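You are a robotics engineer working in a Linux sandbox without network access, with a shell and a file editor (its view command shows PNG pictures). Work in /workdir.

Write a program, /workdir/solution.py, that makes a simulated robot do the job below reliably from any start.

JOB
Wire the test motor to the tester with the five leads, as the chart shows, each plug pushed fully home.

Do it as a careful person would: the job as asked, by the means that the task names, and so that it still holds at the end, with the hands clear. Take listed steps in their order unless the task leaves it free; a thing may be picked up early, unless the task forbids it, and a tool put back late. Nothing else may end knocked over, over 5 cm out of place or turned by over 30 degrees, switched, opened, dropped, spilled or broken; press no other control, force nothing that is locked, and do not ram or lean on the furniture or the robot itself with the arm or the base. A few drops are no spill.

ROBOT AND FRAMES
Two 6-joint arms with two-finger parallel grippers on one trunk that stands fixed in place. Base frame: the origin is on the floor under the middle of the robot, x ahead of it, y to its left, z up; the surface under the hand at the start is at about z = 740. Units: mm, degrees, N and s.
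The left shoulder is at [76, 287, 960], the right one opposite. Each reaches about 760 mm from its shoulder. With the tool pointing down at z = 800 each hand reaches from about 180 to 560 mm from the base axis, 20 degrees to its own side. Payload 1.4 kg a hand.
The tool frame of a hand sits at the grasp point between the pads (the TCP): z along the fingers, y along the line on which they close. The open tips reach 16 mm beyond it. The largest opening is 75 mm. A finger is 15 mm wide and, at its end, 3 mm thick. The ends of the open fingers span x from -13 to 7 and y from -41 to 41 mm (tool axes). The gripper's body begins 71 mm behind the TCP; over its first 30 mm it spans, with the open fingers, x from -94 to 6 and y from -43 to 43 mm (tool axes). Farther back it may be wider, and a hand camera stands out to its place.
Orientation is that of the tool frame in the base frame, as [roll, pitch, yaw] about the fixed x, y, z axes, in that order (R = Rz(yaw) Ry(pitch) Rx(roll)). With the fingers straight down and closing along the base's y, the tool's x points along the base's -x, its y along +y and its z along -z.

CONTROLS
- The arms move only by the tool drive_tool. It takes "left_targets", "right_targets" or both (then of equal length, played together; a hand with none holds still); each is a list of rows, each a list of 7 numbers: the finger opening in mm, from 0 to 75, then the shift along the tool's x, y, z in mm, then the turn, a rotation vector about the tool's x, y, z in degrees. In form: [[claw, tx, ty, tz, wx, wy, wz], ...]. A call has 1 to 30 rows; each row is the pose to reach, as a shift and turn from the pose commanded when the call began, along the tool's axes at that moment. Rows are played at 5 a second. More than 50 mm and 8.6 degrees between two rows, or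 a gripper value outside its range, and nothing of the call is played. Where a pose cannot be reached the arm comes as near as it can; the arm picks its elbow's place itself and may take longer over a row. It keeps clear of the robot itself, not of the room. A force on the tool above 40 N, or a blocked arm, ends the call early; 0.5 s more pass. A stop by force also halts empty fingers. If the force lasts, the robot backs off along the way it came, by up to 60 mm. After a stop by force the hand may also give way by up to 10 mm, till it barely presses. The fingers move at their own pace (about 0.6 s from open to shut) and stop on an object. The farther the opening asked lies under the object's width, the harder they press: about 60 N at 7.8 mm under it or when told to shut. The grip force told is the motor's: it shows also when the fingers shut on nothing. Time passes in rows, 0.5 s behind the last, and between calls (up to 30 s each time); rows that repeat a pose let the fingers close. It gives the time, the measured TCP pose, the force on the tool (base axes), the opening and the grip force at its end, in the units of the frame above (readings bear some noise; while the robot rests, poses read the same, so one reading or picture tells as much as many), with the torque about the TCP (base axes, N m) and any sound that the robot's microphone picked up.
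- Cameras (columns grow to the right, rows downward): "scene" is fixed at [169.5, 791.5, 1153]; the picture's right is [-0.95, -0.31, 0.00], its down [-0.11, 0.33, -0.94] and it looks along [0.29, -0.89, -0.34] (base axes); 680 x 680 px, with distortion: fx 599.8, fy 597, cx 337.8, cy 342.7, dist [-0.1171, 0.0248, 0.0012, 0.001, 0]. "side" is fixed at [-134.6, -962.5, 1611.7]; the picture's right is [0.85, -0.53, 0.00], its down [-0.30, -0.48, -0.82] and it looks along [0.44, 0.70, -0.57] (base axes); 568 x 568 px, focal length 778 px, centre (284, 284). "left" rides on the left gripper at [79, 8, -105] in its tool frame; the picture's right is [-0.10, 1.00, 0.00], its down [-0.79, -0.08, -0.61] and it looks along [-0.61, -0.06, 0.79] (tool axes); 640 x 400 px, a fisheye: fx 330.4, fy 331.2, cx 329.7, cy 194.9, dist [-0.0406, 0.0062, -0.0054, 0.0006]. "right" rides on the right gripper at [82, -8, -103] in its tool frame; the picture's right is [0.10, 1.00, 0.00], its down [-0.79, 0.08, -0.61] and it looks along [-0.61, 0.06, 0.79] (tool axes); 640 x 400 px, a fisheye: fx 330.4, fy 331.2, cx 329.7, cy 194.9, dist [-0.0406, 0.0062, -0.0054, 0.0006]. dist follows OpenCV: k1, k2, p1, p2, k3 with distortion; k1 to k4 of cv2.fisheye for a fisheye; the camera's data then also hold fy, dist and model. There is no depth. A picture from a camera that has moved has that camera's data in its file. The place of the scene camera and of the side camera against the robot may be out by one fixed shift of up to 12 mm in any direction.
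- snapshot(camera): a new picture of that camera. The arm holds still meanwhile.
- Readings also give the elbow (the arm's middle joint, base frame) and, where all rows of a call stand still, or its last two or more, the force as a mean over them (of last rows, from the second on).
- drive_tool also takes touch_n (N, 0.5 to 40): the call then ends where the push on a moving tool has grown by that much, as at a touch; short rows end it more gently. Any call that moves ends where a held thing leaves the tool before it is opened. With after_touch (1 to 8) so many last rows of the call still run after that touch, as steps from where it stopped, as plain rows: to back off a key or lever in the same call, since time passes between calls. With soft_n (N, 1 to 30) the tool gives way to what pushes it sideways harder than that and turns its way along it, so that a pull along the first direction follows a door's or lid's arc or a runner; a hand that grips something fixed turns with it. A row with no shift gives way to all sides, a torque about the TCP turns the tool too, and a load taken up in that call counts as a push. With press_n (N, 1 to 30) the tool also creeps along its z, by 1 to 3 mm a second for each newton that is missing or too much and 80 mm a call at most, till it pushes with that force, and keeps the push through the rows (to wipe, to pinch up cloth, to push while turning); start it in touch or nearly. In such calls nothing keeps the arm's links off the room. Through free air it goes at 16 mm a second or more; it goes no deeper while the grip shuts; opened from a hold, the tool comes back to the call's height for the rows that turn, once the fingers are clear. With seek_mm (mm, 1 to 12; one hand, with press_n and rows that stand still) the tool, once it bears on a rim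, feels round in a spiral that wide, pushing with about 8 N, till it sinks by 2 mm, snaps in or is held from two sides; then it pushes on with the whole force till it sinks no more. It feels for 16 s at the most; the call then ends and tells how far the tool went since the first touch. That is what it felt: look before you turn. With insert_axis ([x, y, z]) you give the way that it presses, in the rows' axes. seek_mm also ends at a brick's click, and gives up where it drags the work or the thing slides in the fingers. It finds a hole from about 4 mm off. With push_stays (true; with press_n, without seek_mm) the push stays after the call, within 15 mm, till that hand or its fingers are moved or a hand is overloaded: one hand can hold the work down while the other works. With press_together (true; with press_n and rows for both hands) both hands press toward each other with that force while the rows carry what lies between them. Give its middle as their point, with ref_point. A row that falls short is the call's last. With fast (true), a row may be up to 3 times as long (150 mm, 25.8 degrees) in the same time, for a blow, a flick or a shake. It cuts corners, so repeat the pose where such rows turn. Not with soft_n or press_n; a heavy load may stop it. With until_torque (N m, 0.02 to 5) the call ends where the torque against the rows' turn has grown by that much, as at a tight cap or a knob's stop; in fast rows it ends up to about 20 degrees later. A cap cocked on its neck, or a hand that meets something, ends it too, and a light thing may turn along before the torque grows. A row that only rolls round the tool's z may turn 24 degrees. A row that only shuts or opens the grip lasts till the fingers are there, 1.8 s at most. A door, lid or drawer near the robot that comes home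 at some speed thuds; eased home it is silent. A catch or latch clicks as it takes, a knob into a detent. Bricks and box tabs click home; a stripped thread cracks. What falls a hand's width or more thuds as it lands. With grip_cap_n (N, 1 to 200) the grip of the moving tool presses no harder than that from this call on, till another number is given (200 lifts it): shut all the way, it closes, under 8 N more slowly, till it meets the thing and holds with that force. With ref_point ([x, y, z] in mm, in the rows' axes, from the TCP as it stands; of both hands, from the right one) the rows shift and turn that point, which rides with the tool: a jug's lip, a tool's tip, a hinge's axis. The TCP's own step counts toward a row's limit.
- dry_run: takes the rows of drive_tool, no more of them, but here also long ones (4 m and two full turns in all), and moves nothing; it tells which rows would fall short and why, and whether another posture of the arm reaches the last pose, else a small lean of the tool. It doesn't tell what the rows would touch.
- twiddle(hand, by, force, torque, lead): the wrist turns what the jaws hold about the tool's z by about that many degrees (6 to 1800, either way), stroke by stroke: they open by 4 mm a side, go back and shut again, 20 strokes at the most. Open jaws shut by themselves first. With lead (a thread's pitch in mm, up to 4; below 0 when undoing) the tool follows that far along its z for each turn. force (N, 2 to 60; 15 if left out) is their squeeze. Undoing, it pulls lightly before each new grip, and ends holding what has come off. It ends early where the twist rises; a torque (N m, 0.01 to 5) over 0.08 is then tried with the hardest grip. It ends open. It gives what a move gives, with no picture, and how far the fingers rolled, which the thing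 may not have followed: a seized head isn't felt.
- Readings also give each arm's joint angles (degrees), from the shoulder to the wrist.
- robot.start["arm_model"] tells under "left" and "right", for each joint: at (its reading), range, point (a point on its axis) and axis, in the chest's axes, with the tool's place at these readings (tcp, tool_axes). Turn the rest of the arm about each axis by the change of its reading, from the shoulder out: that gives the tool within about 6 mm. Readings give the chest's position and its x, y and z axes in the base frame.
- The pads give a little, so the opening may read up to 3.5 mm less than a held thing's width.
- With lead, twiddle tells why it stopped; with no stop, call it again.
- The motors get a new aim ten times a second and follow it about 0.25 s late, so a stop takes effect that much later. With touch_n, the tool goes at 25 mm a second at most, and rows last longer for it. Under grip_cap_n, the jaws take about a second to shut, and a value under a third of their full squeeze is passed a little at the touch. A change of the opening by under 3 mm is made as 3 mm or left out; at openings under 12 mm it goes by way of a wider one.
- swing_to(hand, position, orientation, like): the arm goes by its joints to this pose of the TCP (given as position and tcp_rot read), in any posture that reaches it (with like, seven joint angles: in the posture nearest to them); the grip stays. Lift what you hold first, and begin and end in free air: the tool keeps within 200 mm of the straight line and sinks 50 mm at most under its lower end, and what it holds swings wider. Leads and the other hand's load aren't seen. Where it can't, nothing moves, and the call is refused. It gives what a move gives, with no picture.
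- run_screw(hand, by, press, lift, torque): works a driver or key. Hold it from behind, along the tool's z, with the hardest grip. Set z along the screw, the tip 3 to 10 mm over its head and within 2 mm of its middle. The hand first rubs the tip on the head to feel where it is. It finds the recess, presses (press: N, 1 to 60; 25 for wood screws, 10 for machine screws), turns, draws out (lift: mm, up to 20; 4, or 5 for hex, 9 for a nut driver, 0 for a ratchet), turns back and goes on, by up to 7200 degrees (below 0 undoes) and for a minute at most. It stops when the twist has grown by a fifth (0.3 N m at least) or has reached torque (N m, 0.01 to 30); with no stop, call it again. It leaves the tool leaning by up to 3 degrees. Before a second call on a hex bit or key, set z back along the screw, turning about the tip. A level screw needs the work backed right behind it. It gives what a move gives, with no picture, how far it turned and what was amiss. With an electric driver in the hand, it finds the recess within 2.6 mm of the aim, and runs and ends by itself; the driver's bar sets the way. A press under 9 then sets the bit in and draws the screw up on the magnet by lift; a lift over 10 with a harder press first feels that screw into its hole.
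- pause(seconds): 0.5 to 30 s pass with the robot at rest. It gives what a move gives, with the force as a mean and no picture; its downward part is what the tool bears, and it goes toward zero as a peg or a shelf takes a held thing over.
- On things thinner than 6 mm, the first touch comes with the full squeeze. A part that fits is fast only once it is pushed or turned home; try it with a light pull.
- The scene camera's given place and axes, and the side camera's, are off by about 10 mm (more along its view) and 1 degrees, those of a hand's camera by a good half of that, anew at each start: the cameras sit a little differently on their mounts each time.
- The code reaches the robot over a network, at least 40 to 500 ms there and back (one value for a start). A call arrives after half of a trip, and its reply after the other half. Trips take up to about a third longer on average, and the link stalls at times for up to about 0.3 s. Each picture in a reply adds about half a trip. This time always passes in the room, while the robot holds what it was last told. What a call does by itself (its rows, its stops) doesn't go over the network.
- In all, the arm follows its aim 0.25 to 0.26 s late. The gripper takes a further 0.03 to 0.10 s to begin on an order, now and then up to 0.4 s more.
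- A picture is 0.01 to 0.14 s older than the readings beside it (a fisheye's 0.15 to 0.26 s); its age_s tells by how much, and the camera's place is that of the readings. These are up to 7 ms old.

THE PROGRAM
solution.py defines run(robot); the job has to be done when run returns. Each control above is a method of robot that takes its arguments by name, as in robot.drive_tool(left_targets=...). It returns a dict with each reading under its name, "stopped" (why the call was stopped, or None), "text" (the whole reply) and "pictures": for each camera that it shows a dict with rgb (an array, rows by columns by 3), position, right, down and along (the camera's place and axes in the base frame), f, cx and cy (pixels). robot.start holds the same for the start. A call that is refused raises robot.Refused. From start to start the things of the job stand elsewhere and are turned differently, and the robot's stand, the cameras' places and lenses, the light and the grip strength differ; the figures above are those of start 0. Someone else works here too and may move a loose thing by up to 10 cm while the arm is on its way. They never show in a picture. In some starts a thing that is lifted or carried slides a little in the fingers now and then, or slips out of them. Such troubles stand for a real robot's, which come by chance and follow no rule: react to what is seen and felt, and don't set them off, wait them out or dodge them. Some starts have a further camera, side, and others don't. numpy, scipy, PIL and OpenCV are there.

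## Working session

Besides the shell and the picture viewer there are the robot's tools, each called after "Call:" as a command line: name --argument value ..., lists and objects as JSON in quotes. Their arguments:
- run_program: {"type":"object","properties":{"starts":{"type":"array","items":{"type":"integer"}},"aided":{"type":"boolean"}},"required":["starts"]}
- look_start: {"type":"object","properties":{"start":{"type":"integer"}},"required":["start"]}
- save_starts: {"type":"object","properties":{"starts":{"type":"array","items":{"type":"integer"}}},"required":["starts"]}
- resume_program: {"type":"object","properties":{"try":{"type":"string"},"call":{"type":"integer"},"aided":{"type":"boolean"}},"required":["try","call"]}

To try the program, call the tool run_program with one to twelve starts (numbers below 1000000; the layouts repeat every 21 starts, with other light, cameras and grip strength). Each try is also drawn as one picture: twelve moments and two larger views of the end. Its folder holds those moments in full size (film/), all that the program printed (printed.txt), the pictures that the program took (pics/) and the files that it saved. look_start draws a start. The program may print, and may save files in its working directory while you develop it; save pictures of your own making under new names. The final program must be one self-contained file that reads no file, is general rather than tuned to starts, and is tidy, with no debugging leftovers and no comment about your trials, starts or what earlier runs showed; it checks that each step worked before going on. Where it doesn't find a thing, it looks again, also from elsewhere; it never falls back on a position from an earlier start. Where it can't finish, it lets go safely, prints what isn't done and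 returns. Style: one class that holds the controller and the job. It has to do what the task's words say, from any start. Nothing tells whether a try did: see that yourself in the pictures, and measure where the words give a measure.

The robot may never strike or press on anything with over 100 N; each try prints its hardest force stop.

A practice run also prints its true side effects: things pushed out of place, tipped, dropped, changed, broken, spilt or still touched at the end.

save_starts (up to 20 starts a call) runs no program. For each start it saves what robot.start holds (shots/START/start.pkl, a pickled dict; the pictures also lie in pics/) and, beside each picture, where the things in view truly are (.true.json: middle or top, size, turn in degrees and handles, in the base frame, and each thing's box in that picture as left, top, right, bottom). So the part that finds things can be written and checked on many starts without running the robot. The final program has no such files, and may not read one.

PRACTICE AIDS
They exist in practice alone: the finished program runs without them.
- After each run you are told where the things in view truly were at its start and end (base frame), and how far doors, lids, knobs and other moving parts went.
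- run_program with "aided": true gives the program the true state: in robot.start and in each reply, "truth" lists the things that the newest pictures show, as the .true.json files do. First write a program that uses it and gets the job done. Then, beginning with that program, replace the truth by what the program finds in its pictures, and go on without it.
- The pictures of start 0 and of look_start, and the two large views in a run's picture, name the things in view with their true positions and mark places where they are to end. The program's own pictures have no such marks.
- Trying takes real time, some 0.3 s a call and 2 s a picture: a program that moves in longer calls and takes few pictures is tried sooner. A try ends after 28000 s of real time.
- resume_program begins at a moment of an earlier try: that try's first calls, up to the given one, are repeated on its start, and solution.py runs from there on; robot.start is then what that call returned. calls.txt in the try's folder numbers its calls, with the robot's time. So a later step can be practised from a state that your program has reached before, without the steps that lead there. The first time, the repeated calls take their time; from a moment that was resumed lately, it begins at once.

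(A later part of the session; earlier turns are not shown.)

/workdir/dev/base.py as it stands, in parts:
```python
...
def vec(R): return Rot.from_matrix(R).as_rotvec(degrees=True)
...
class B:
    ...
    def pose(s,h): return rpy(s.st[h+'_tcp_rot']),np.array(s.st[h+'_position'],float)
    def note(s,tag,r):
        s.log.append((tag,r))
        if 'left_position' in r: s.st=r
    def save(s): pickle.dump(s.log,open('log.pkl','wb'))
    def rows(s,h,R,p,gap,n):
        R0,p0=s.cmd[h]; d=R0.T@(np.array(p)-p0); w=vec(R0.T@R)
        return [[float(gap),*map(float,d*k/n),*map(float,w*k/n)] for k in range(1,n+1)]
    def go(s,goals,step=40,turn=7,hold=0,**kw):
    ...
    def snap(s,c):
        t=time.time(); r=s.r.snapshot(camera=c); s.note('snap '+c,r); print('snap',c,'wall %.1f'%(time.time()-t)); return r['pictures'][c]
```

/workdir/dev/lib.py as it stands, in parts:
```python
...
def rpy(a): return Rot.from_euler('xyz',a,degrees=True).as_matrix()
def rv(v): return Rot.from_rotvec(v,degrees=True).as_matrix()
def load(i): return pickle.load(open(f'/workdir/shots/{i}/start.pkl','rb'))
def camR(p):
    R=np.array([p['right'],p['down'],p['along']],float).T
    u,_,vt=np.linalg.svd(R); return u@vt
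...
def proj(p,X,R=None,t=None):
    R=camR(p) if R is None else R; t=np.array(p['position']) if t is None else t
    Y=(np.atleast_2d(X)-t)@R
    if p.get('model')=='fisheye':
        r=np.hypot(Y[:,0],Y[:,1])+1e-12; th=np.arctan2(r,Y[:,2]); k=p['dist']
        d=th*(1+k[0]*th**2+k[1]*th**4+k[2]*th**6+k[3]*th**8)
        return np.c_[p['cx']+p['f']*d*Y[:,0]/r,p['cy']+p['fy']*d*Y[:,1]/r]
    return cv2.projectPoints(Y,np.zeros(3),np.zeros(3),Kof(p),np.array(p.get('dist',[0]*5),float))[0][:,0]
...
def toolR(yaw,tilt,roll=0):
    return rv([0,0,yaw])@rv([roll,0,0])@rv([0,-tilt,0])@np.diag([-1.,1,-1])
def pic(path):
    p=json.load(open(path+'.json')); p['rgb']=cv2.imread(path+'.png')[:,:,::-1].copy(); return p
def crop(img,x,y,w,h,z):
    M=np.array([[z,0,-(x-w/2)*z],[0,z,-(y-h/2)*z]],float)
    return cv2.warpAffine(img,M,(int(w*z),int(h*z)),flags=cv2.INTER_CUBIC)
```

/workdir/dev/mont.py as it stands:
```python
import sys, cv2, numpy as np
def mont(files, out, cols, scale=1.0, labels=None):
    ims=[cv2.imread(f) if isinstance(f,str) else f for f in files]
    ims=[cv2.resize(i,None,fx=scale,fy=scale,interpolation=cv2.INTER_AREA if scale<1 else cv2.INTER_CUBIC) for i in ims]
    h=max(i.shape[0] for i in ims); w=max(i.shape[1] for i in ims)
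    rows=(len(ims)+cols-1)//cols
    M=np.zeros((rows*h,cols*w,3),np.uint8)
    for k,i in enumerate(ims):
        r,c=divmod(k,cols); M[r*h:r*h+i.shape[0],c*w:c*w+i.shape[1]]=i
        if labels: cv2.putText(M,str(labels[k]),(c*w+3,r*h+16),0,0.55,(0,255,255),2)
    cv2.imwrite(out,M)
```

View /workdir/view/a.png

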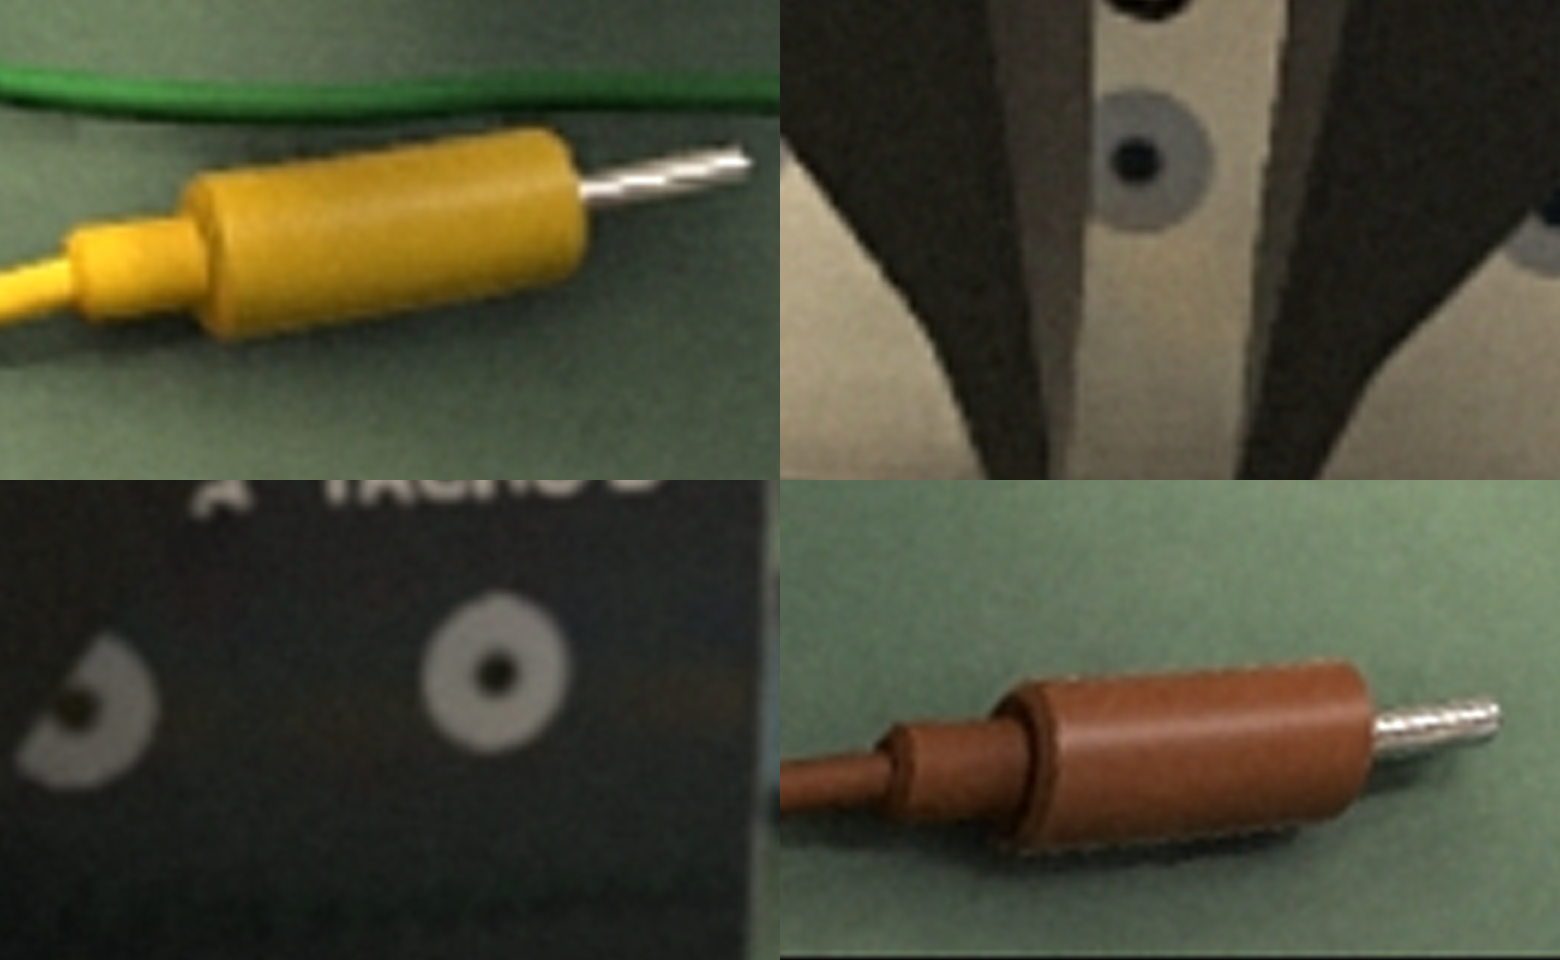

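```bash
cd /workdir; cat > dev/ba0.py <<'E'
import sys; sys.path.insert(0,'dev')
from lib import *
from scipy.optimize import least_squares
np.set_printoptions(precision=2,suppress=True,linewidth=160)
d='runs/003_start0/pics/'
obs={
'002_left':((0,0),dict(t0=(277,399),t1=(350,398),t2=(430,395),t3=(511,390),t4=(590,383),b0=(729,368),b1=(783,361),b2=(829,353),b3=(866,348),b4=(898,342),tBL=(247,457),tBR=(637,440),bBL=(690,432),bTL=(692,307),bTR=(919,295),bBR=(900,385),gL=(174,503),nL=(104,546),yR=(879,452),gR=(938,399))),
'003_right':((960,0),dict(t0=(1026,309),t1=(1054,314),t2=(1088,319),t3=(1127,326),t4=(1174,333),b1=(1367,358),b2=(1443,366),b3=(1521,373),b4=(1596,379),tBL=(1018,352),tTL=(1003,219),tBR=(1221,393),bBL=(1269,407),bBR=(1617,440),yR=(1422,500),gR=(1651,476),nR=(1632,562),uR=(1857,524))),
'005_left':((0,600),dict(t0=(216,923),t1=(306,916),t3=(522,898),t4=(627,888),b0=(794,874),b1=(851,870),b2=(896,866),b3=(930,863),tTL=(137,768),tBL=(185,1008),tBR=(690,972),tTR=(692,706),bTL=(752,797),bBL=(750,962),gL=(87,1058))),
'007_right':((960,600),dict(t1=(985,846),t2=(1015,848),t3=(1053,850),t4=(1100,853),b0=(1238,863),b1=(1330,871),b2=(1432,880),b3=(1537,892),b4=(1636,902),tTR=(1141,703),tBR=(1154,932),bTL=(1196,777),bBL=(1202,942),bTR=(1697,823),bBR=(1663,991),yR=(1397,1063),gR=(1714,1031),nR=(1716,1150))),
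'010_left':((0,1200),dict(t0=(293,1633),t1=(361,1630),t2=(433,1626),t3=(507,1619),t4=(579,1611),b0=(709,1591),b1=(762,1581),b2=(805,1572),tTL=(222,1517),tTR=(634,1486),tBR=(625,1658),tBL=(266,1685),bTL=(671,1532),bBL=(673,1650),gL=(206,1732),nL=(144,1774),yL=(43,1763),yR=(853,1667),gR=(915,1610))),
'011_right':((960,1200),dict(t0=(1494,1546),t1=(1515,1567),t2=(1541,1590),t3=(1572,1619),t4=(1609,1653),b0=(1709,1748),tTL=(1486,1450),tBL=(1479,1575),tBR=(1628,1738),tTR=(1676,1560),uL=(1194,1670),rL=(1256,1543),yL=(1336,1531),nL=(1361,1558),gL=(1413,1567)))}
T=json.load(open('shots/0/pics/000_scene.true.json'))['things']
known={}
for t in T:
    if 'plug' in t['name']:
        c=np.array(t['centre']); lead=[l for l in T if l['name']==t['name'].replace('plug','lead')][0]
        e=min(lead['corners'],key=lambda k:np.linalg.norm(k-c)); a=(c-e)/np.linalg.norm(c-e)
        k={'brown':'n','blue':'u','green':'g','red':'r','yellow':'y'}[t['name'].split()[0]]+('L' if c[1]>0 else 'R')
        known[k]=np.r_[(c-2*a)[:2],746.5]
names=sorted({k for _,o in obs.values() for k in o if k not in known})
P={k:pic(d+k) for k in obs}
def res(x,show=False):
    out=[]
    X=dict(zip(names,x[36:].reshape(-1,3))); X.update(known)
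    for i,(k,(o,pts)) in enumerate(obs.items()):
        p=P[k]; R=rv(x[6*i:6*i+3])@camR(p); t=p['position']+x[6*i+3:6*i+6]
        uv=np.array([[639,399]])-((np.array(list(pts.values()))-o+.5)/1.5-.5)
        e=proj(p,np.array([X[n] for n in pts]),R,t)-uv
        w=np.array([1 if len(n)==2 and n not in known else .5 for n in pts])[:,None]
        out+=list((e*w).ravel())+list(x[6*i:6*i+3]/10)+list(x[6*i+3:6*i+6]/20)
        if show: print(k,x[6*i:6*i+6],np.abs(e).max(),np.sqrt((e**2).mean()))
    if show:
        for n in names: print(n,X[n])
    return out
x0=np.r_[np.zeros(36),np.tile([530,-50,790],len(names))]
r=least_squares(res,x0); res(r.x,True)
E
python3 dev/ba0.py
```

```text
002_left [ 0.97  0.03  3.09  8.77 -1.75 -1.89] 1.371840338078556 0.44798116942934163
003_right [-0.8   2.34  2.32 -2.34 -7.3   6.56] 2.3224902126940776 0.8045031602202182
005_left [ 1.1   0.3   2.93  7.1  -5.59 -1.95] 3.110665557242953 0.9345927180707564
007_right [-0.73  2.81  2.25  0.1  -7.52  9.26] 2.2777416582579235 0.5757090337826586
010_left [ 1.23 -0.47  3.08  6.88 -1.96 -3.94] 3.5089451479335025 0.8097743355884006
011_right [ -1.06   1.63   0.85  -4.45 -12.05  12.43] 3.1394944836876277 0.9736754246023616
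b0 [531.45 -97.12 785.23]
b1 [ 531.09 -142.72  785.24]
b2 [ 530.43 -187.71  785.73]
b3 [ 530.44 -232.7   785.47]
b4 [ 528.79 -277.33  786.16]
bBL [531.45 -73.89 742.21]
bBR [ 531.49 -302.21  743.44]
bTL [537.95 -70.   824.28]
bTR [ 527.71 -299.42  824.26]
t0 [531.86 177.62 784.6 ]
t1 [531.78 132.39 784.43]
t2 [531.81  86.86 784.53]
t3 [531.91  41.61 784.53]
t4 [531.6   -3.81 785.01]
tBL [534.04 210.39 740.92]
tBR [534.01 -38.   742.03]
tTL [535.74 212.17 862.83]
tTR [530.8  -38.26 861.94]
```

```bash
cd /workdir
cat dev/base.py > solution.py; cat >> solution.py <<'E'
def run(robot):
    b=B(robot); A=np.array
    b.go({'left':(toolR(0,0),A([380,150,900.]),0),'right':(toolR(90,37),A([400,-20,900.]),75)})
    b.snap('right')
    b.go({'left':(toolR(0,30),A([380,130,890.]),0)})
    b.snap('right')
    b.go({'left':(toolR(45,15),A([400,300,900.]),75),'right':(toolR(0,20),A([400,-300,900.]),75)})
    b.go({'left':(toolR(86,30),A([409,335,800.]),75),'right':(toolR(-77,30),A([427,-438,800.]),75)})
    b.snap('left'); b.snap('right')
    b.go({'left':(toolR(86,30),A([409,335,775.]),30),'right':(toolR(-77,30),A([427,-438,775.]),30)})
    b.snap('left'); b.snap('right')
    b.save()
E
```

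```text
(no output)
```

Call:
run_program --starts '[0]' --aided true

```text
start 0: the program ran to its end; ended at 18 s after 11 calls; force stops 0; side effects: none; picture: runs/004_start0/film.png
truly, at the start (base frame, mm): brown lead middle [423.0, -13.0, 742.0]; brown plug middle [426.0, 261.0, 746.0], turned -20.0 degrees; brown plug middle [421.0, -287.0, 746.0], turned -18.0 degrees; blue lead middle [363.0, -181.0, 743.0]; blue plug middle [283.0, 81.0, 747.0], turned -167.0 degrees; blue plug middle [429.0, -448.0, 746.0], turned 7.0 degrees; green lead middle [480.0, -40.0, 742.0]; green plug middle [472.0, 234.0, 746.0], turned -4.0 degrees; green plug middle [488.0, -314.0, 746.0], turned -166.0 degrees; red lead middle [315.0, 57.0, 742.0]; red plug middle [316.0, 330.0, 746.0], turned -149.0 degrees; red plug middle [322.0, -215.0, 746.0], turned 2.0 degrees; yellow lead middle [402.0, 74.0, 743.0]; yellow plug middle [409.0, 346.0, 746.0], turned -158.0 degrees; yellow plug middle [456.0, -189.0, 747.0], turned 122.0 degrees
truly, at the end (base frame, mm): brown lead middle [423.0, -13.0, 742.0]; brown plug middle [426.0, 261.0, 746.0], turned -20.0 degrees; brown plug middle [421.0, -287.0, 746.0], turned -18.0 degrees; blue lead middle [363.0, -181.0, 743.0]; blue plug middle [283.0, 81.0, 747.0], turned -167.0 degrees; blue plug middle [429.0, -448.0, 746.0], turned 7.0 degrees; green lead middle [480.0, -40.0, 742.0]; green plug middle [472.0, 234.0, 746.0], turned -4.0 degrees; green plug middle [488.0, -314.0, 746.0], turned -166.0 degrees; red lead middle [315.0, 57.0, 742.0]; red plug middle [316.0, 330.0, 746.0], turned -149.0 degrees; red plug middle [322.0, -215.0, 746.0], turned 2.0 degrees; yellow lead middle [402.0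, 74.0, 743.0]; yellow plug middle [409.0, 346.0, 746.0], turned -158.0 degrees; yellow plug middle [456.0, -189.0, 747.0], turned 122.0 degrees; yellow t-shirt middle [525.0, -686.0, 775.0], its own corners (two of the hem, then the upper outer ends) [[530.0, -606.0, 742.0], [548.0, -682.0, 741.0], [427.0, -703.0, 741.0], [598.0, -626.0, 743.0]], the middle of its top edge [472.0, -778.0, 742.0], 17% lying open
go left t=3.5 wall 1.5 p [374.3 148.9 902.7] err [-5.7 -1.1  2.7] [-0.4  0.5  0.4] F [-3.0, 0.0, 0.3] gap 0.0 None []
go right t=3.5 wall 1.5 p [395.2 -24.5 899.8] err [-4.8 -4.5 -0.2] [-0.4  0.6 -0.5] F [-0.4, -0.5, 0.4] gap 75.0 None []
snap right wall 1.2
go left t=6.0 wall 0.8 p [379.5 129.2 887. ] err [-0.5 -0.8 -3. ] [ 0.2  1.3 -0.6] F [0.4, -0.3, 0.2] gap 0.0 None []
snap right wall 1.1
go left t=10.5 wall 1.7 p [398.  300.9 900.1] err [-2.   0.9  0.1] [ 1.  -0.7 -0.6] F [-0.5, 0.7, -0.1] gap 74.2 None []
go right t=10.5 wall 1.7 p [ 399.6 -296.4  898.1] err [-0.4  3.6 -1.9] [ 0.2 -0.1  0.7] F [0.0, -1.1, -0.3] gap 75.0 None []
go left t=13.8 wall 1.3 p [405.6 334.2 800. ] err [-3.4 -0.8  0. ] [-0.7  0.6 -0.3] F [-0.2, 0.9, 0.0] gap 74.2 None []
go right t=13.8 wall 1.3 p [ 426.9 -432.7  802.7] err [-0.1  5.3  2.7] [ 0.4 -0.6  0.8] F [-1.1, 0.9, 0.9] gap 75.0 None []
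snap left wall 1.2
snap right wall 0.9
go left t=16.7 wall 0.7 p [410.5 333.9 778.3] err [ 1.5 -1.1  3.3] [-0.5 -0.3  0. ] F [0.0, 0.1, -0.8] gap 30.4 None []
go right t=16.7 wall 0.7 p [ 428.9 -434.3  780.3] err [1.9 3.7 5.3] [ 0.  -0.5  0.4] F [1.2, -0.8, -0.5] gap 30.4 None []
snap left wall 0.8
snap right wall 0.8
```

```bash
cd /workdir; cat > dev/show.py <<'E'
import sys,glob,os; sys.path.insert(0,'/workdir/dev')
from mont import mont
import cv2
# show.py RUN cols scale [call numbers...]
run=sorted(glob.glob('/workdir/runs/%s*'%sys.argv[1]))[-1] if sys.argv[1]!='last' else sorted(glob.glob('/workdir/runs/*'))[-1]
fs=sorted(glob.glob(run+'/pics/*.png'),key=lambda f:int(os.path.basename(f).split('_')[0]))
sel=sys.argv[4:]
num=lambda f:int(os.path.basename(f).split('_')[0])
if sel:
    keep=set()
    for s in sel:
        if '-' in s: a,b=s.split('-'); keep|=set(range(int(a),int(b)+1))
        else: keep.add(int(s))
    fs=[f for f in fs if num(f) in keep]
else: fs=[f for f in fs if num(f)>0]
ims=[cv2.imread(f) for f in fs]
ims=[i[::-1,::-1].copy() if i.shape[0]==400 else cv2.resize(i,(400,400),interpolation=cv2.INTER_AREA) for i in ims]
mont(ims,'/workdir/view/a.png',int(sys.argv[2]),float(sys.argv[3]),[os.path.basename(f)[:-4] for f in fs]); print(run,len(fs))
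E
python3 dev/show.py last 2 1.4
```

```text
/workdir/runs/004_start0 6
```

View /workdir/view/a.png

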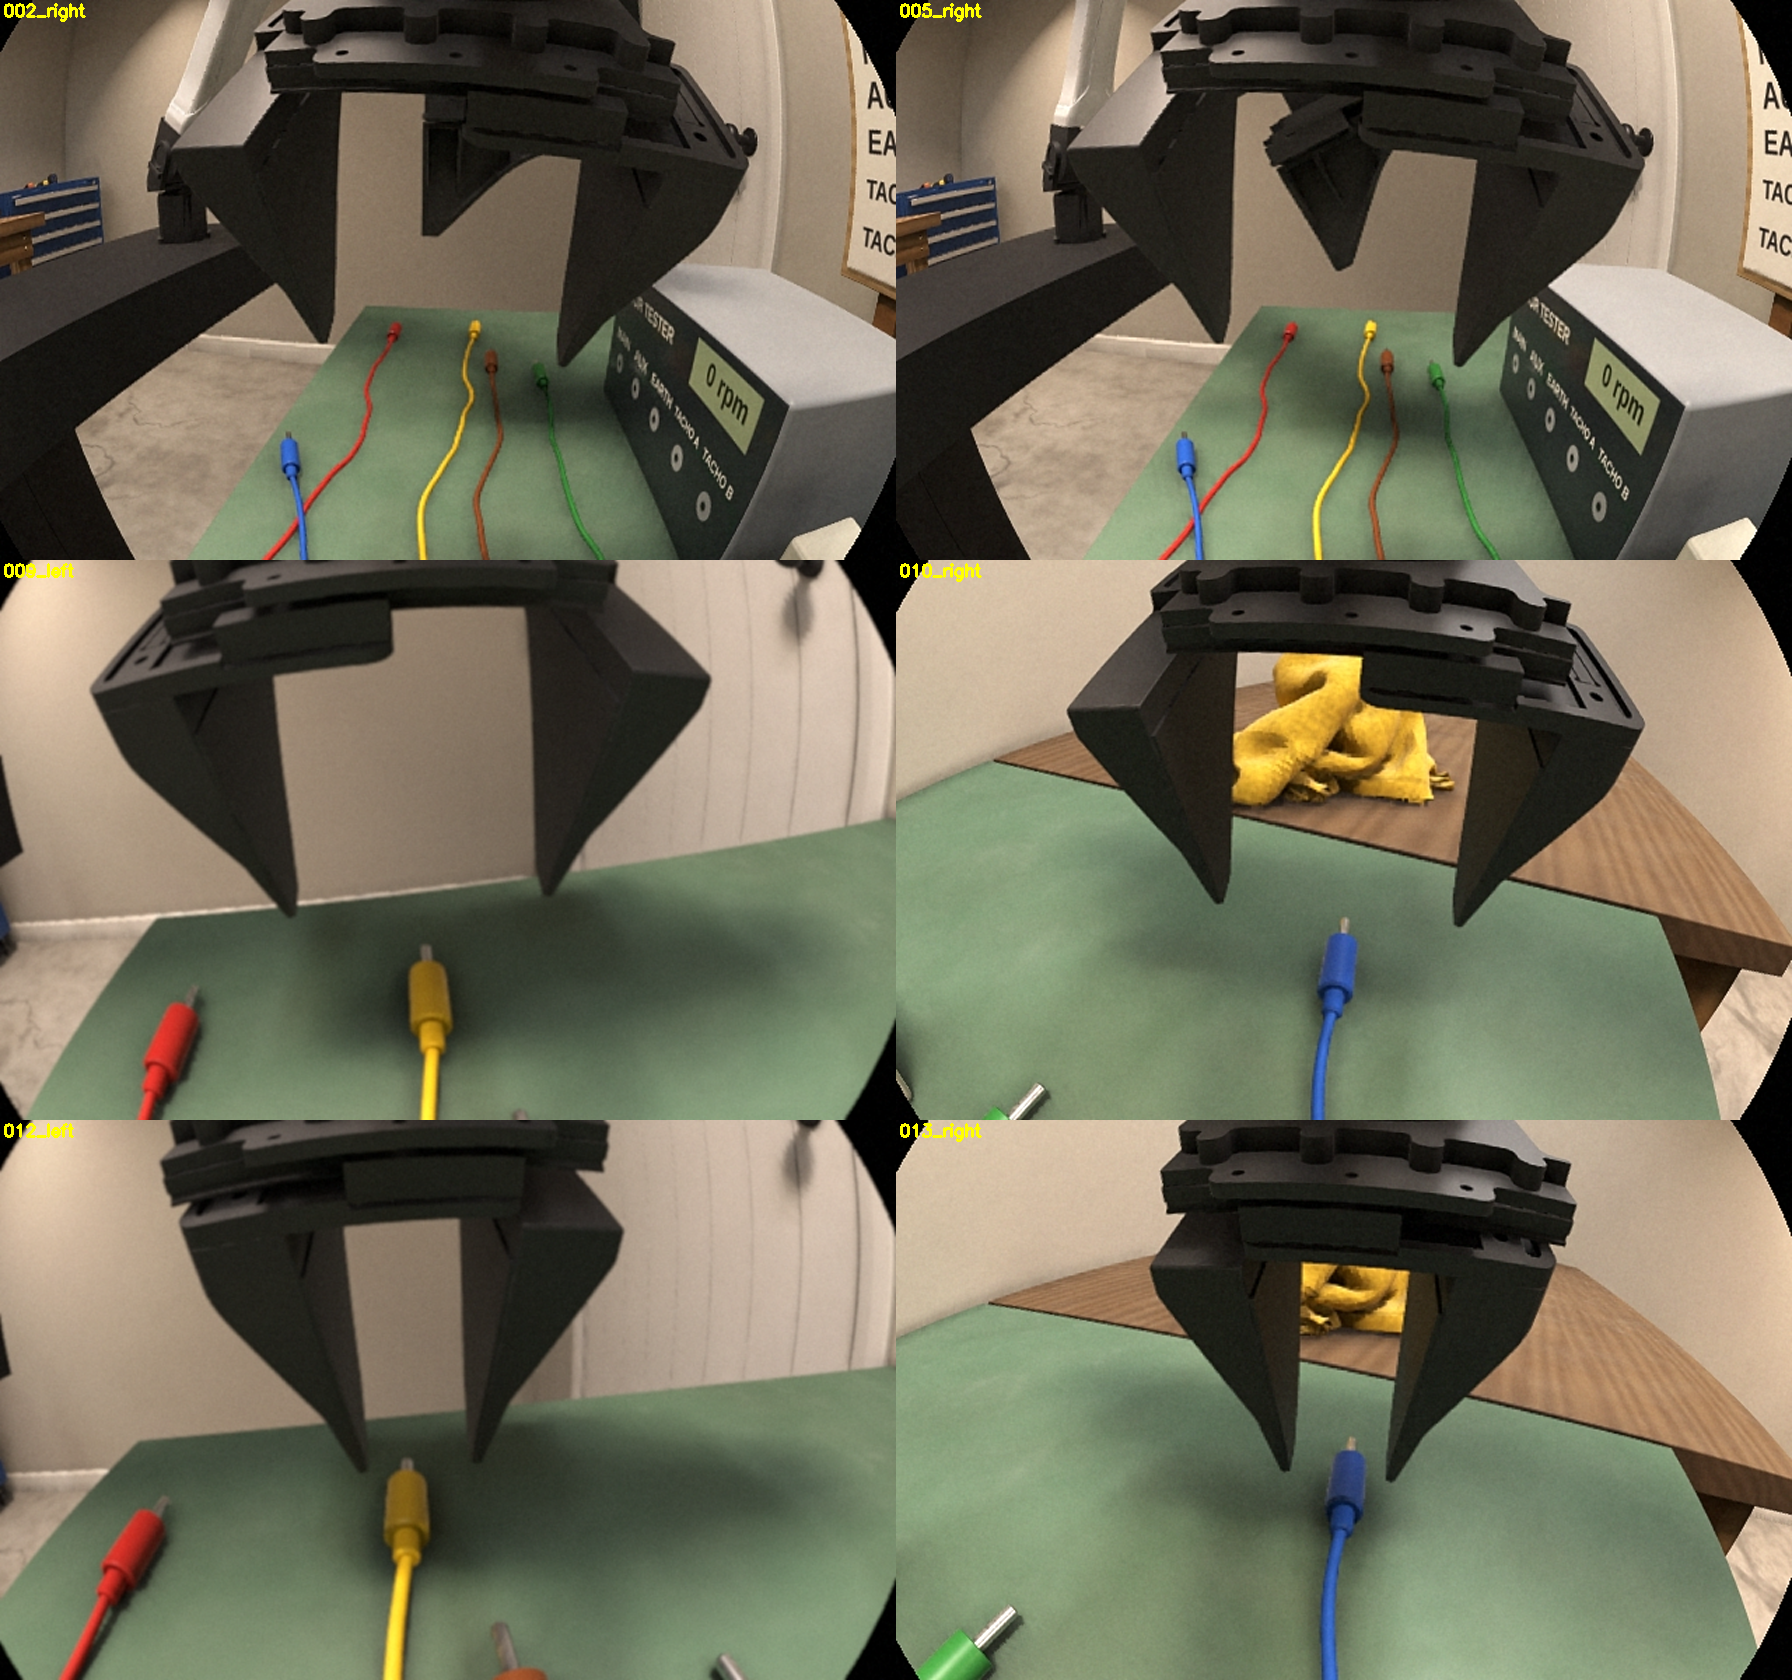

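```bash
cd /workdir; python3 - <<'E'
import sys; sys.path.insert(0,'dev')
from mont import mont
from lib import *
log=pickle.load(open('runs/004_start0/log.pkl','rb'))
out=[]
for k,kk in ((1,0),(3,2)):
    p=log[k][1]['pictures']['right']; r=log[kk][1]
    R=rpy(r['left_tcp_rot']); t=np.array(r['left_position'])
    xs=np.arange(40,-110,-0.2); zs=np.arange(-110,40,0.2)
    X,Z=np.meshgrid(xs,zs); P=np.c_[X.ravel(),0*X.ravel(),Z.ravel()]@R.T+t
    uv=proj(p,P).reshape(*X.shape,2).astype(np.float32)
    im=cv2.remap(p['rgb'][:,:,::-1].copy(),uv[...,0],uv[...,1],cv2.INTER_CUBIC)
    im=(255*(im/255.)**0.5).astype(np.uint8)
    for g in range(0,750,50):
        cv2.line(im,(g,0),(g,749),(255,200,0),1); cv2.line(im,(0,g),(749,g),(255,200,0),1)
        cv2.putText(im,'%d'%round(xs[g]),(g,12),0,.4,(0,0,255)); cv2.putText(im,'%d'%round(zs[g]),(0,g),0,.4,(0,0,255))
    out.append(im)
mont(out,'view/a.png',2,1)
E
```

```text
(no output)
```

View /workdir/view/a.png

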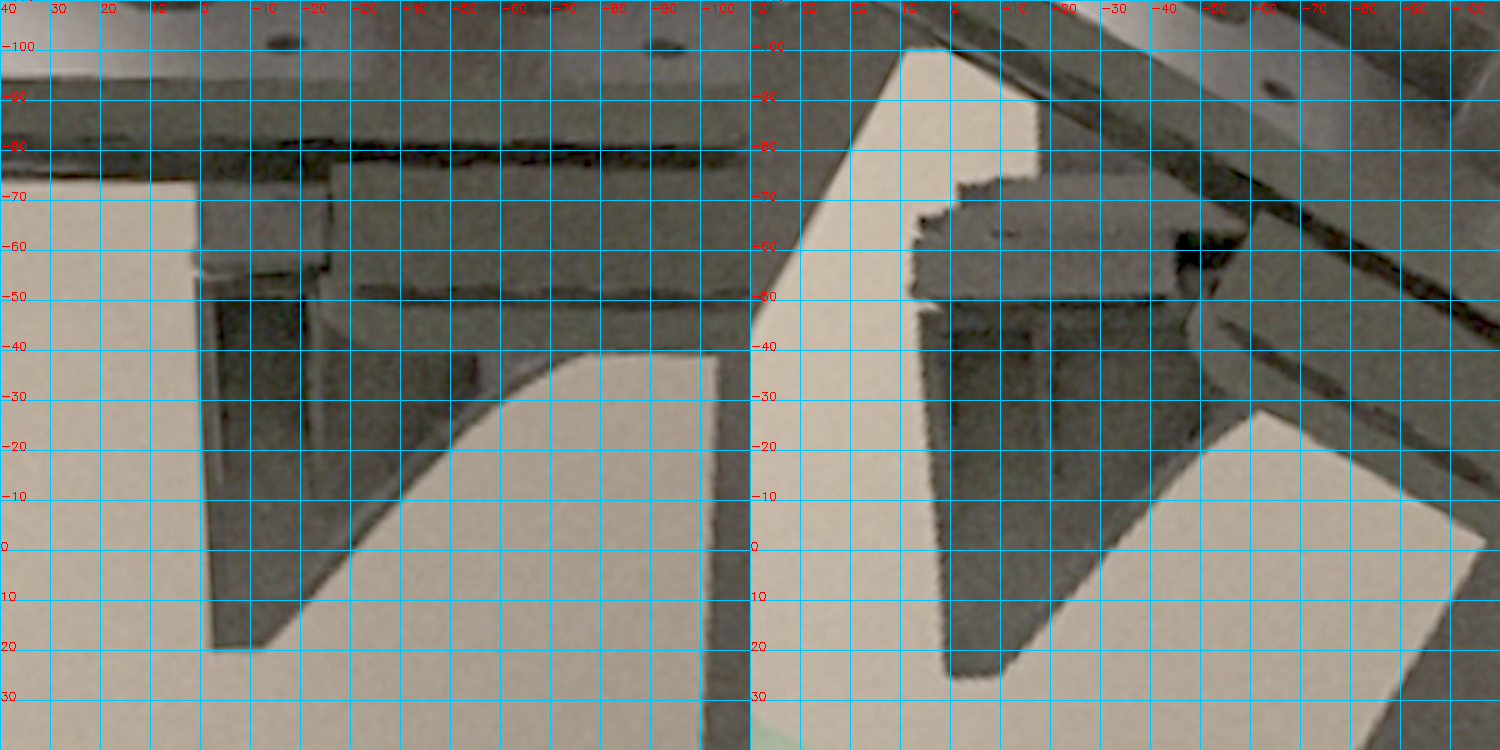

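```bash
cd /workdir; cat >> dev/base.py <<'E'
    def jac(s,h,q=None):
        m=s.r.start['arm_model'][h] if 'arm_model' in s.r.start else s.model[h]
        q=s.st[h+'_joint angles'] if q is None else q
        R=np.eye(3); t=np.zeros(3); ax=[]
        for a,at,pt,u in zip(q,m['at'],m['point'],m['axis']):
            if not any(u): continue
            pt=np.array(pt); u=np.array(u)/np.linalg.norm(u); ax.append((R@pt+t,R@u))
            Rj=rv(u*(a-at)); t=t+R@(pt-Rj@pt); R=R@Rj
        p=R@np.array(m['tcp'])+t
        return np.array([np.r_[np.cross(u,p-o)*np.pi/180,u] for o,u in ax]).T
    def qerr(s,h):
        R,p=s.pose(h); return np.linalg.solve(s.jac(h),np.r_[p-s.cmd[h][1],vec(R@s.cmd[h][0].T)])
    def jrows(s,h,dqs):
        J=s.jac(h); R0,p0=s.cmd[h]; rows=[]
        for dq in dqs:
            d=J@dq; rows.append([float(s.gap[h]),*map(float,R0.T@d[:3]),*map(float,R0.T@d[3:])])
        return rows,(rv(d[3:])@R0,p0+d[:3])
    def jgo(s,tag,dqs,hands=('left','right')):
        a={}
        for h in hands: a[h+'_targets'],s.cmd[h]=s.jrows(h,dqs)
        s.note(tag,s.r.drive_tool(**a))
        print(tag,'t=%.1f'%s.st['time_s'],*[h[0]+' '+np.array2string(s.qerr(h),precision=2)+str(s.pose(h)[1]-s.cmd[h][1]) for h in hands])
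E
cat dev/base.py > solution.py; cat >> solution.py <<'E'
def run(robot):
    b=B(robot); A=np.array
    b.go({'left':(toolR(0,38),A([440,90,810.]),13),'right':(toolR(0,38),A([440,-190,810.]),13)})
    o=np.ones(6); z=np.zeros(6); alt=A([1,1,1,-1,1,1.])
    b.jgo('hold',[z])
    b.jgo('hold',[z]*10)
    b.jgo('+2',[alt*2])
    b.jgo('hold',[z])
    for k in range(4): b.jgo('+.2',[alt*.2])
    for k in range(12): b.jgo('-.2',[-alt*.2])
    b.jgo('-2',[-alt*2])
    b.jgo('+2 slow',[alt*2*k/10 for k in range(1,11)])
    b.jgo('dither',[alt*a*(-1)**k for k,a in enumerate(np.linspace(1.2,0,12))])
    b.jgo('-2 slow',[-alt*2*k/10 for k in range(1,11)])
    b.jgo('dither',[alt*a*(-1)**k for k,a in enumerate(np.linspace(1.2,0,12))])
    b.jgo('+2',[alt*2])
    b.jgo('dither2',[alt*a*(-1)**(k//2) for k,a in enumerate(np.linspace(1.0,0,24))])
    b.jgo('-2',[-alt*2])
    b.jgo('dither2',[alt*a*(-1)**(k//2) for k,a in enumerate(np.linspace(1.0,0,24))])
    b.jgo('+2',[alt*2])
    b.jgo('dither3',[alt*a*(-1)**k for k,a in enumerate(np.linspace(1.2,0,24))])
    b.jgo('-2',[-alt*2])
    b.jgo('dither3',[alt*a*(-1)**k for k,a in enumerate(np.linspace(1.2,0,24))])
    b.save()
E
```

```text
(no output)
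```

Call:
run_program --starts '[0]'

```text
start 0: the program ran to its end; ended at 68 s after 34 calls; force stops 0; side effects: none; picture: runs/005_start0/film.png
truly, at the start (base frame, mm): brown lead middle [423.0, -13.0, 742.0]; brown plug middle [426.0, 261.0, 746.0], turned -20.0 degrees; brown plug middle [421.0, -287.0, 746.0], turned -18.0 degrees; blue lead middle [363.0, -181.0, 743.0]; blue plug middle [283.0, 81.0, 747.0], turned -167.0 degrees; blue plug middle [429.0, -448.0, 746.0], turned 7.0 degrees; green lead middle [480.0, -40.0, 742.0]; green plug middle [472.0, 234.0, 746.0], turned -4.0 degrees; green plug middle [488.0, -314.0, 746.0], turned -166.0 degrees; red lead middle [315.0, 57.0, 742.0]; red plug middle [316.0, 330.0, 746.0], turned -149.0 degrees; red plug middle [322.0, -215.0, 746.0], turned 2.0 degrees; yellow lead middle [402.0, 74.0, 743.0]; yellow plug middle [409.0, 346.0, 746.0], turned -158.0 degrees; yellow plug middle [456.0, -189.0, 747.0], turned 122.0 degrees
truly, at the end (base frame, mm): brown lead middle [423.0, -13.0, 742.0]; brown plug middle [426.0, 261.0, 746.0], turned -20.0 degrees; brown plug middle [421.0, -287.0, 746.0], turned -18.0 degrees; blue lead middle [363.0, -181.0, 743.0]; blue plug middle [283.0, 81.0, 747.0], turned -167.0 degrees; blue plug middle [429.0, -448.0, 746.0], turned 7.0 degrees; green lead middle [480.0, -40.0, 742.0]; green plug middle [472.0, 234.0, 746.0], turned -4.0 degrees; green plug middle [488.0, -314.0, 746.0], turned -166.0 degrees; red lead middle [315.0, 57.0, 742.0]; red plug middle [316.0, 330.0, 746.0], turned -149.0 degrees; red plug middle [322.0, -215.0, 746.0], turned 2.0 degrees; yellow lead middle [402.0, 74.0, 743.0]; yellow plug middle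 [409.0, 346.0, 746.0], turned -158.0 degrees; yellow plug middle [456.0, -189.0, 747.0], turned 122.0 degrees
.31  0.57 -0.76  0.25  0.3 ][-2.  -0.5 -3.2]
-.2 t=20.0 l [ 0.24  0.17  0.51 -0.52  0.17  0.41][-2.3 -0.2 -2.7] r [ 0.08  0.54  0.65 -0.72  0.27  0.1 ][-3.2 -1.5 -5. ]
-.2 t=21.1 l [ 0.34  0.39  0.34 -0.21  0.41  0.67][-2.9 -0.1 -3.7] r [ 0.2   0.65  0.5  -0.36  0.5   0.27][-3.8 -1.4 -5.6]
-.2 t=22.2 l [0.36 0.5  0.26 0.   0.5  0.66][-3.3  0.3 -4.5] r [-0.16  0.62  0.59 -0.38 -0.06  0.05][-4.1 -2.4 -6. ]
-.2 t=23.3 l [ 0.35  0.72  0.41 -0.14  0.58  0.62][-4.1  1.3 -6.5] r [-0.03  0.72  0.74 -0.54  0.13  0.17][-4.9 -2.3 -7. ]
-.2 t=24.4 l [0.41 0.87 0.08 0.2  0.71 0.69][-3.7  0.8 -6.4] r [ 0.1   0.84  0.74 -0.66  0.35  0.27][-4.8 -1.9 -7.5]
-.2 t=25.6 l [ 0.39  0.98  0.29 -0.31  0.91  0.66][-3.2  1.4 -7.4] r [ 0.23  0.95  0.25 -0.31  0.53  0.45][-3.2 -0.8 -6.6]
-.2 t=26.7 l [ 0.42  1.07  0.54 -0.5   1.03  0.7 ][-4.1  2.1 -8.8] r [ 0.22  0.89  0.47 -0.53  0.6   0.18][-3.5 -1.4 -6.8]
-2 t=27.7 l [ 0.5   0.9   0.7  -0.91  1.04  0.81][-3.3  0.5 -8.1] r [-0.24  0.78  0.72 -0.81 -0.1  -0.04][-3.3 -2.5 -7.3]
+2 slow t=30.6 l [-0.3  -0.72 -0.12  0.21 -0.52 -0.49][ 2.  -0.   5.2] r [-0.16 -0.78 -0.02  0.06 -0.52 -0.25][1.8 0.9 5. ]
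dither t=33.9 l [ 0.1   0.07  0.23  0.15 -0.13  0.03][-2.4  0.3 -1.9] r [-0.01  0.14  0.57 -0.06 -0.07 -0.07][-4.  -1.3 -3.6]
-2 slow t=36.9 l [ 0.35  1.15  0.4  -0.44  0.96  0.46][-3.3  1.8 -9.3] r [ 0.37  1.04  0.08 -0.05  0.66  0.27][-3.1 -0.  -7.1]
dither t=40.2 l [-0.09  0.11  0.48 -0.27 -0.06  0.  ][-1.7  1.7 -2.9] r [ 0.16  0.52 -0.57  0.42  0.02 -0.12][ 0.6  1.3 -1.4]
+2 t=41.5 l [-0.28 -0.95  0.01  0.11 -0.75 -0.56][ 1.7 -0.7  6.3] r [ 0.15 -0.6  -0.54  0.49 -0.08 -0.24][2.9 2.2 5.7]
dither2 t=47.1 l [-0.13  0.19  0.28 -0.08 -0.1  -0.27][-1.4  2.  -2.6] r [-0.19  0.47  0.27 -0.48 -0.22 -0.17][-1.1 -1.3 -3.6]
-2 t=48.3 l [ 0.22  0.93  0.64 -0.41  0.51  0.36][-4.3  2.2 -9.1] r [ 0.17  1.13  0.73 -0.93  0.22  0.22][-4.3 -0.7 -9.4]
dither2 t=54.0 l [0.1  0.52 0.17 0.23 0.07 0.03][-3.   1.2 -5. ] r [ 0.03  0.13  0.03  0.07 -0.   -0.02][-0.8 -0.1 -1.2]
+2 t=55.1 l [-0.02 -0.66 -0.59  0.71 -0.36 -0.07][ 2.  -2.4  6.4] r [-0.   -0.8   0.13  0.19 -0.13 -0.26][0.4 0.3 4.2]
dither3 t=60.8 l [0.06 0.13 0.15 0.04 0.06 0.05][-1.4  0.6 -1.7] r [ 0.19  0.1   0.19  0.07 -0.16 -0.09][-2.3  1.  -1.8]
-2 t=61.9 l [ 0.37  0.98  0.74 -0.38  0.72  0.56][ -5.4   2.2 -10. ] r [ 0.44  1.03  0.67 -0.83  0.52  0.48][-4.4  0.6 -8.6]
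dither3 t=67.6 l [ 0.08  0.28  0.3  -0.07  0.08 -0.03][-2.2  1.  -3.5] r [-0.06  0.27  0.04 -0.27  0.18 -0.01][ 0.3 -0.9 -1.5]
```

```bash
cd /workdir; cat $(ls -d runs/* | tail -1)/printed.txt | head -24
```

```text
go left t=2.3 wall 1.0 p [439.   87.2 818.8] err [-1.  -2.8  8.8] [-1.1 -0.2 -0.4] F [-0.4, -1.1, 1.5] gap 13.4 None []
go right t=2.3 wall 1.0 p [ 442.  -186.9  815. ] err [2.  3.1 5. ] [ 0.7 -0.4  0.3] F [0.6, -0.1, 1.4] gap 12.6 None []
hold t=3.4 l [ 0.06 -1.53  0.15  0.66 -0.84  0.2 ][-1.1 -2.8  8.7] r [ 0.08 -0.58 -0.27  0.3  -0.44  0.18][1.6 2.6 4.5]
hold t=6.3 l [ 0.06 -1.52  0.17  0.68 -0.74  0.22][-1.2 -2.5  8.5] r [ 0.09 -0.57 -0.31  0.45 -0.36  0.22][1.3 2.4 4.3]
+2 t=7.5 l [-0.09 -1.37 -0.02  1.14 -0.46 -0.25][-0.6 -0.1  7.6] r [-0.23 -0.57  0.11  0.18 -0.28 -0.29][ 0.4 -0.9  2.7]
hold t=8.6 l [-0.04 -1.35 -0.02  1.16 -0.4  -0.27][-0.8 -0.2  7.5] r [-0.25 -0.56  0.03  0.35 -0.32 -0.28][ 0.3 -0.9  2.7]
+.2 t=9.7 l [-0.14 -1.15 -0.12  0.88 -0.58 -0.31][ 0.3 -0.8  6.9] r [-0.43 -0.65  0.07  0.11 -0.48 -0.48][ 1.4 -1.4  3.5]
+.2 t=11.0 l [-0.33 -1.03 -0.3   0.8  -0.88 -0.56][ 1.6 -0.9  6.9] r [-0.63 -0.62  0.33 -0.3  -0.73 -0.43][ 1.2 -2.1  2.6]
+.2 t=12.0 l [-0.2  -0.86 -0.12  0.41 -0.82 -0.44][ 1.1 -1.5  5.5] r [-0.39 -0.63  0.14 -0.09 -0.65 -0.55][ 1.4 -0.6  3.3]
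+.2 t=13.2 l [-0.18 -0.88  0.04  0.25 -0.92 -0.48][ 0.5 -1.6  5. ] r [-0.18 -0.6   0.05 -0.04 -0.25 -0.54][ 1.6 -0.3  3.5]
-.2 t=14.4 l [-0.1  -0.72  0.25  0.07 -0.73 -0.3 ][-0.5 -1.   3.3] r [-0.02 -0.41  0.22 -0.22 -0.07 -0.38][ 0.4 -0.1  1.9]
-.2 t=15.5 l [ 0.01 -0.53  0.48 -0.17 -0.58 -0.19][-1.7 -0.7  1.4] r [ 0.01 -0.22  0.37 -0.48  0.08 -0.18][-0.1 -0.4  0.6]
-.2 t=16.6 l [ 0.21 -0.32  0.62 -0.29 -0.32  0.11][-3.1 -0.9 -0.4] r [ 0.26  0.    0.57 -0.69  0.31  0.06][-1.7  0.3 -1.3]
-.2 t=17.7 l [ 0.29 -0.14  0.3  -0.2  -0.12  0.21][-2.  -1.8 -0.2] r [ 0.23  0.16  0.67 -0.77  0.44  0.15][-2.3 -0.5 -2.5]
-.2 t=18.8 l [ 0.21 -0.01  0.37 -0.38  0.    0.28][-1.7 -0.9 -1.1] r [ 0.11  0.31  0.57 -0.76  0.25  0.3 ][-2.  -0.5 -3.2]
-.2 t=20.0 l [ 0.24  0.17  0.51 -0.52  0.17  0.41][-2.3 -0.2 -2.7] r [ 0.08  0.54  0.65 -0.72  0.27  0.1 ][-3.2 -1.5 -5. ]
-.2 t=21.1 l [ 0.34  0.39  0.34 -0.21  0.41  0.67][-2.9 -0.1 -3.7] r [ 0.2   0.65  0.5  -0.36  0.5   0.27][-3.8 -1.4 -5.6]
-.2 t=22.2 l [0.36 0.5  0.26 0.   0.5  0.66][-3.3  0.3 -4.5] r [-0.16  0.62  0.59 -0.38 -0.06  0.05][-4.1 -2.4 -6. ]
-.2 t=23.3 l [ 0.35  0.72  0.41 -0.14  0.58  0.62][-4.1  1.3 -6.5] r [-0.03  0.72  0.74 -0.54  0.13  0.17][-4.9 -2.3 -7. ]
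-.2 t=24.4 l [0.41 0.87 0.08 0.2  0.71 0.69][-3.7  0.8 -6.4] r [ 0.1   0.84  0.74 -0.66  0.35  0.27][-4.8 -1.9 -7.5]
-.2 t=25.6 l [ 0.39  0.98  0.29 -0.31  0.91  0.66][-3.2  1.4 -7.4] r [ 0.23  0.95  0.25 -0.31  0.53  0.45][-3.2 -0.8 -6.6]
-.2 t=26.7 l [ 0.42  1.07  0.54 -0.5   1.03  0.7 ][-4.1  2.1 -8.8] r [ 0.22  0.89  0.47 -0.53  0.6   0.18][-3.5 -1.4 -6.8]
-2 t=27.7 l [ 0.5   0.9   0.7  -0.91  1.04  0.81][-3.3  0.5 -8.1] r [-0.24  0.78  0.72 -0.81 -0.1  -0.04][-3.3 -2.5 -7.3]
+2 slow t=30.6 l [-0.3  -0.72 -0.12  0.21 -0.52 -0.49][ 2.  -0.   5.2] r [-0.16 -0.78 -0.02  0.06 -0.52 -0.25][1.8 0.9 5. ]
```

```bash
cd /workdir
python3 - <<'E'
import sys; sys.path.insert(0,'dev')
from mont import mont
from lib import *
rows=[]
for i in range(40):
    s=load(i); row=[]
    for h in ('left','right'):
        T=json.load(open(f'shots/{i}/pics/000_{h}.true.json'))['things']; img=s['pictures'][h]['rgb'][:,:,::-1].copy()
        for c in ('brown','red','yellow','green','blue'):
            ts=[t for t in T if t['name']==c+' plug']
            if not ts: row.append(np.zeros((48,80,3),np.uint8)); continue
            t=max(ts,key=lambda t:(t['box'][2]-t['box'][0]))
            b=t['box']; row.append(crop(img,(b[0]+b[2])/2,(b[1]+b[3])/2,50,30,1.6))
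    rows+=row
mont(rows,'view/a.png',20,1)
E
```

```text
Traceback (most recent call last):
  File "<stdin>", line 12, in <module>
  File "<stdin>", line 12, in <lambda>
KeyError: 'box'
```

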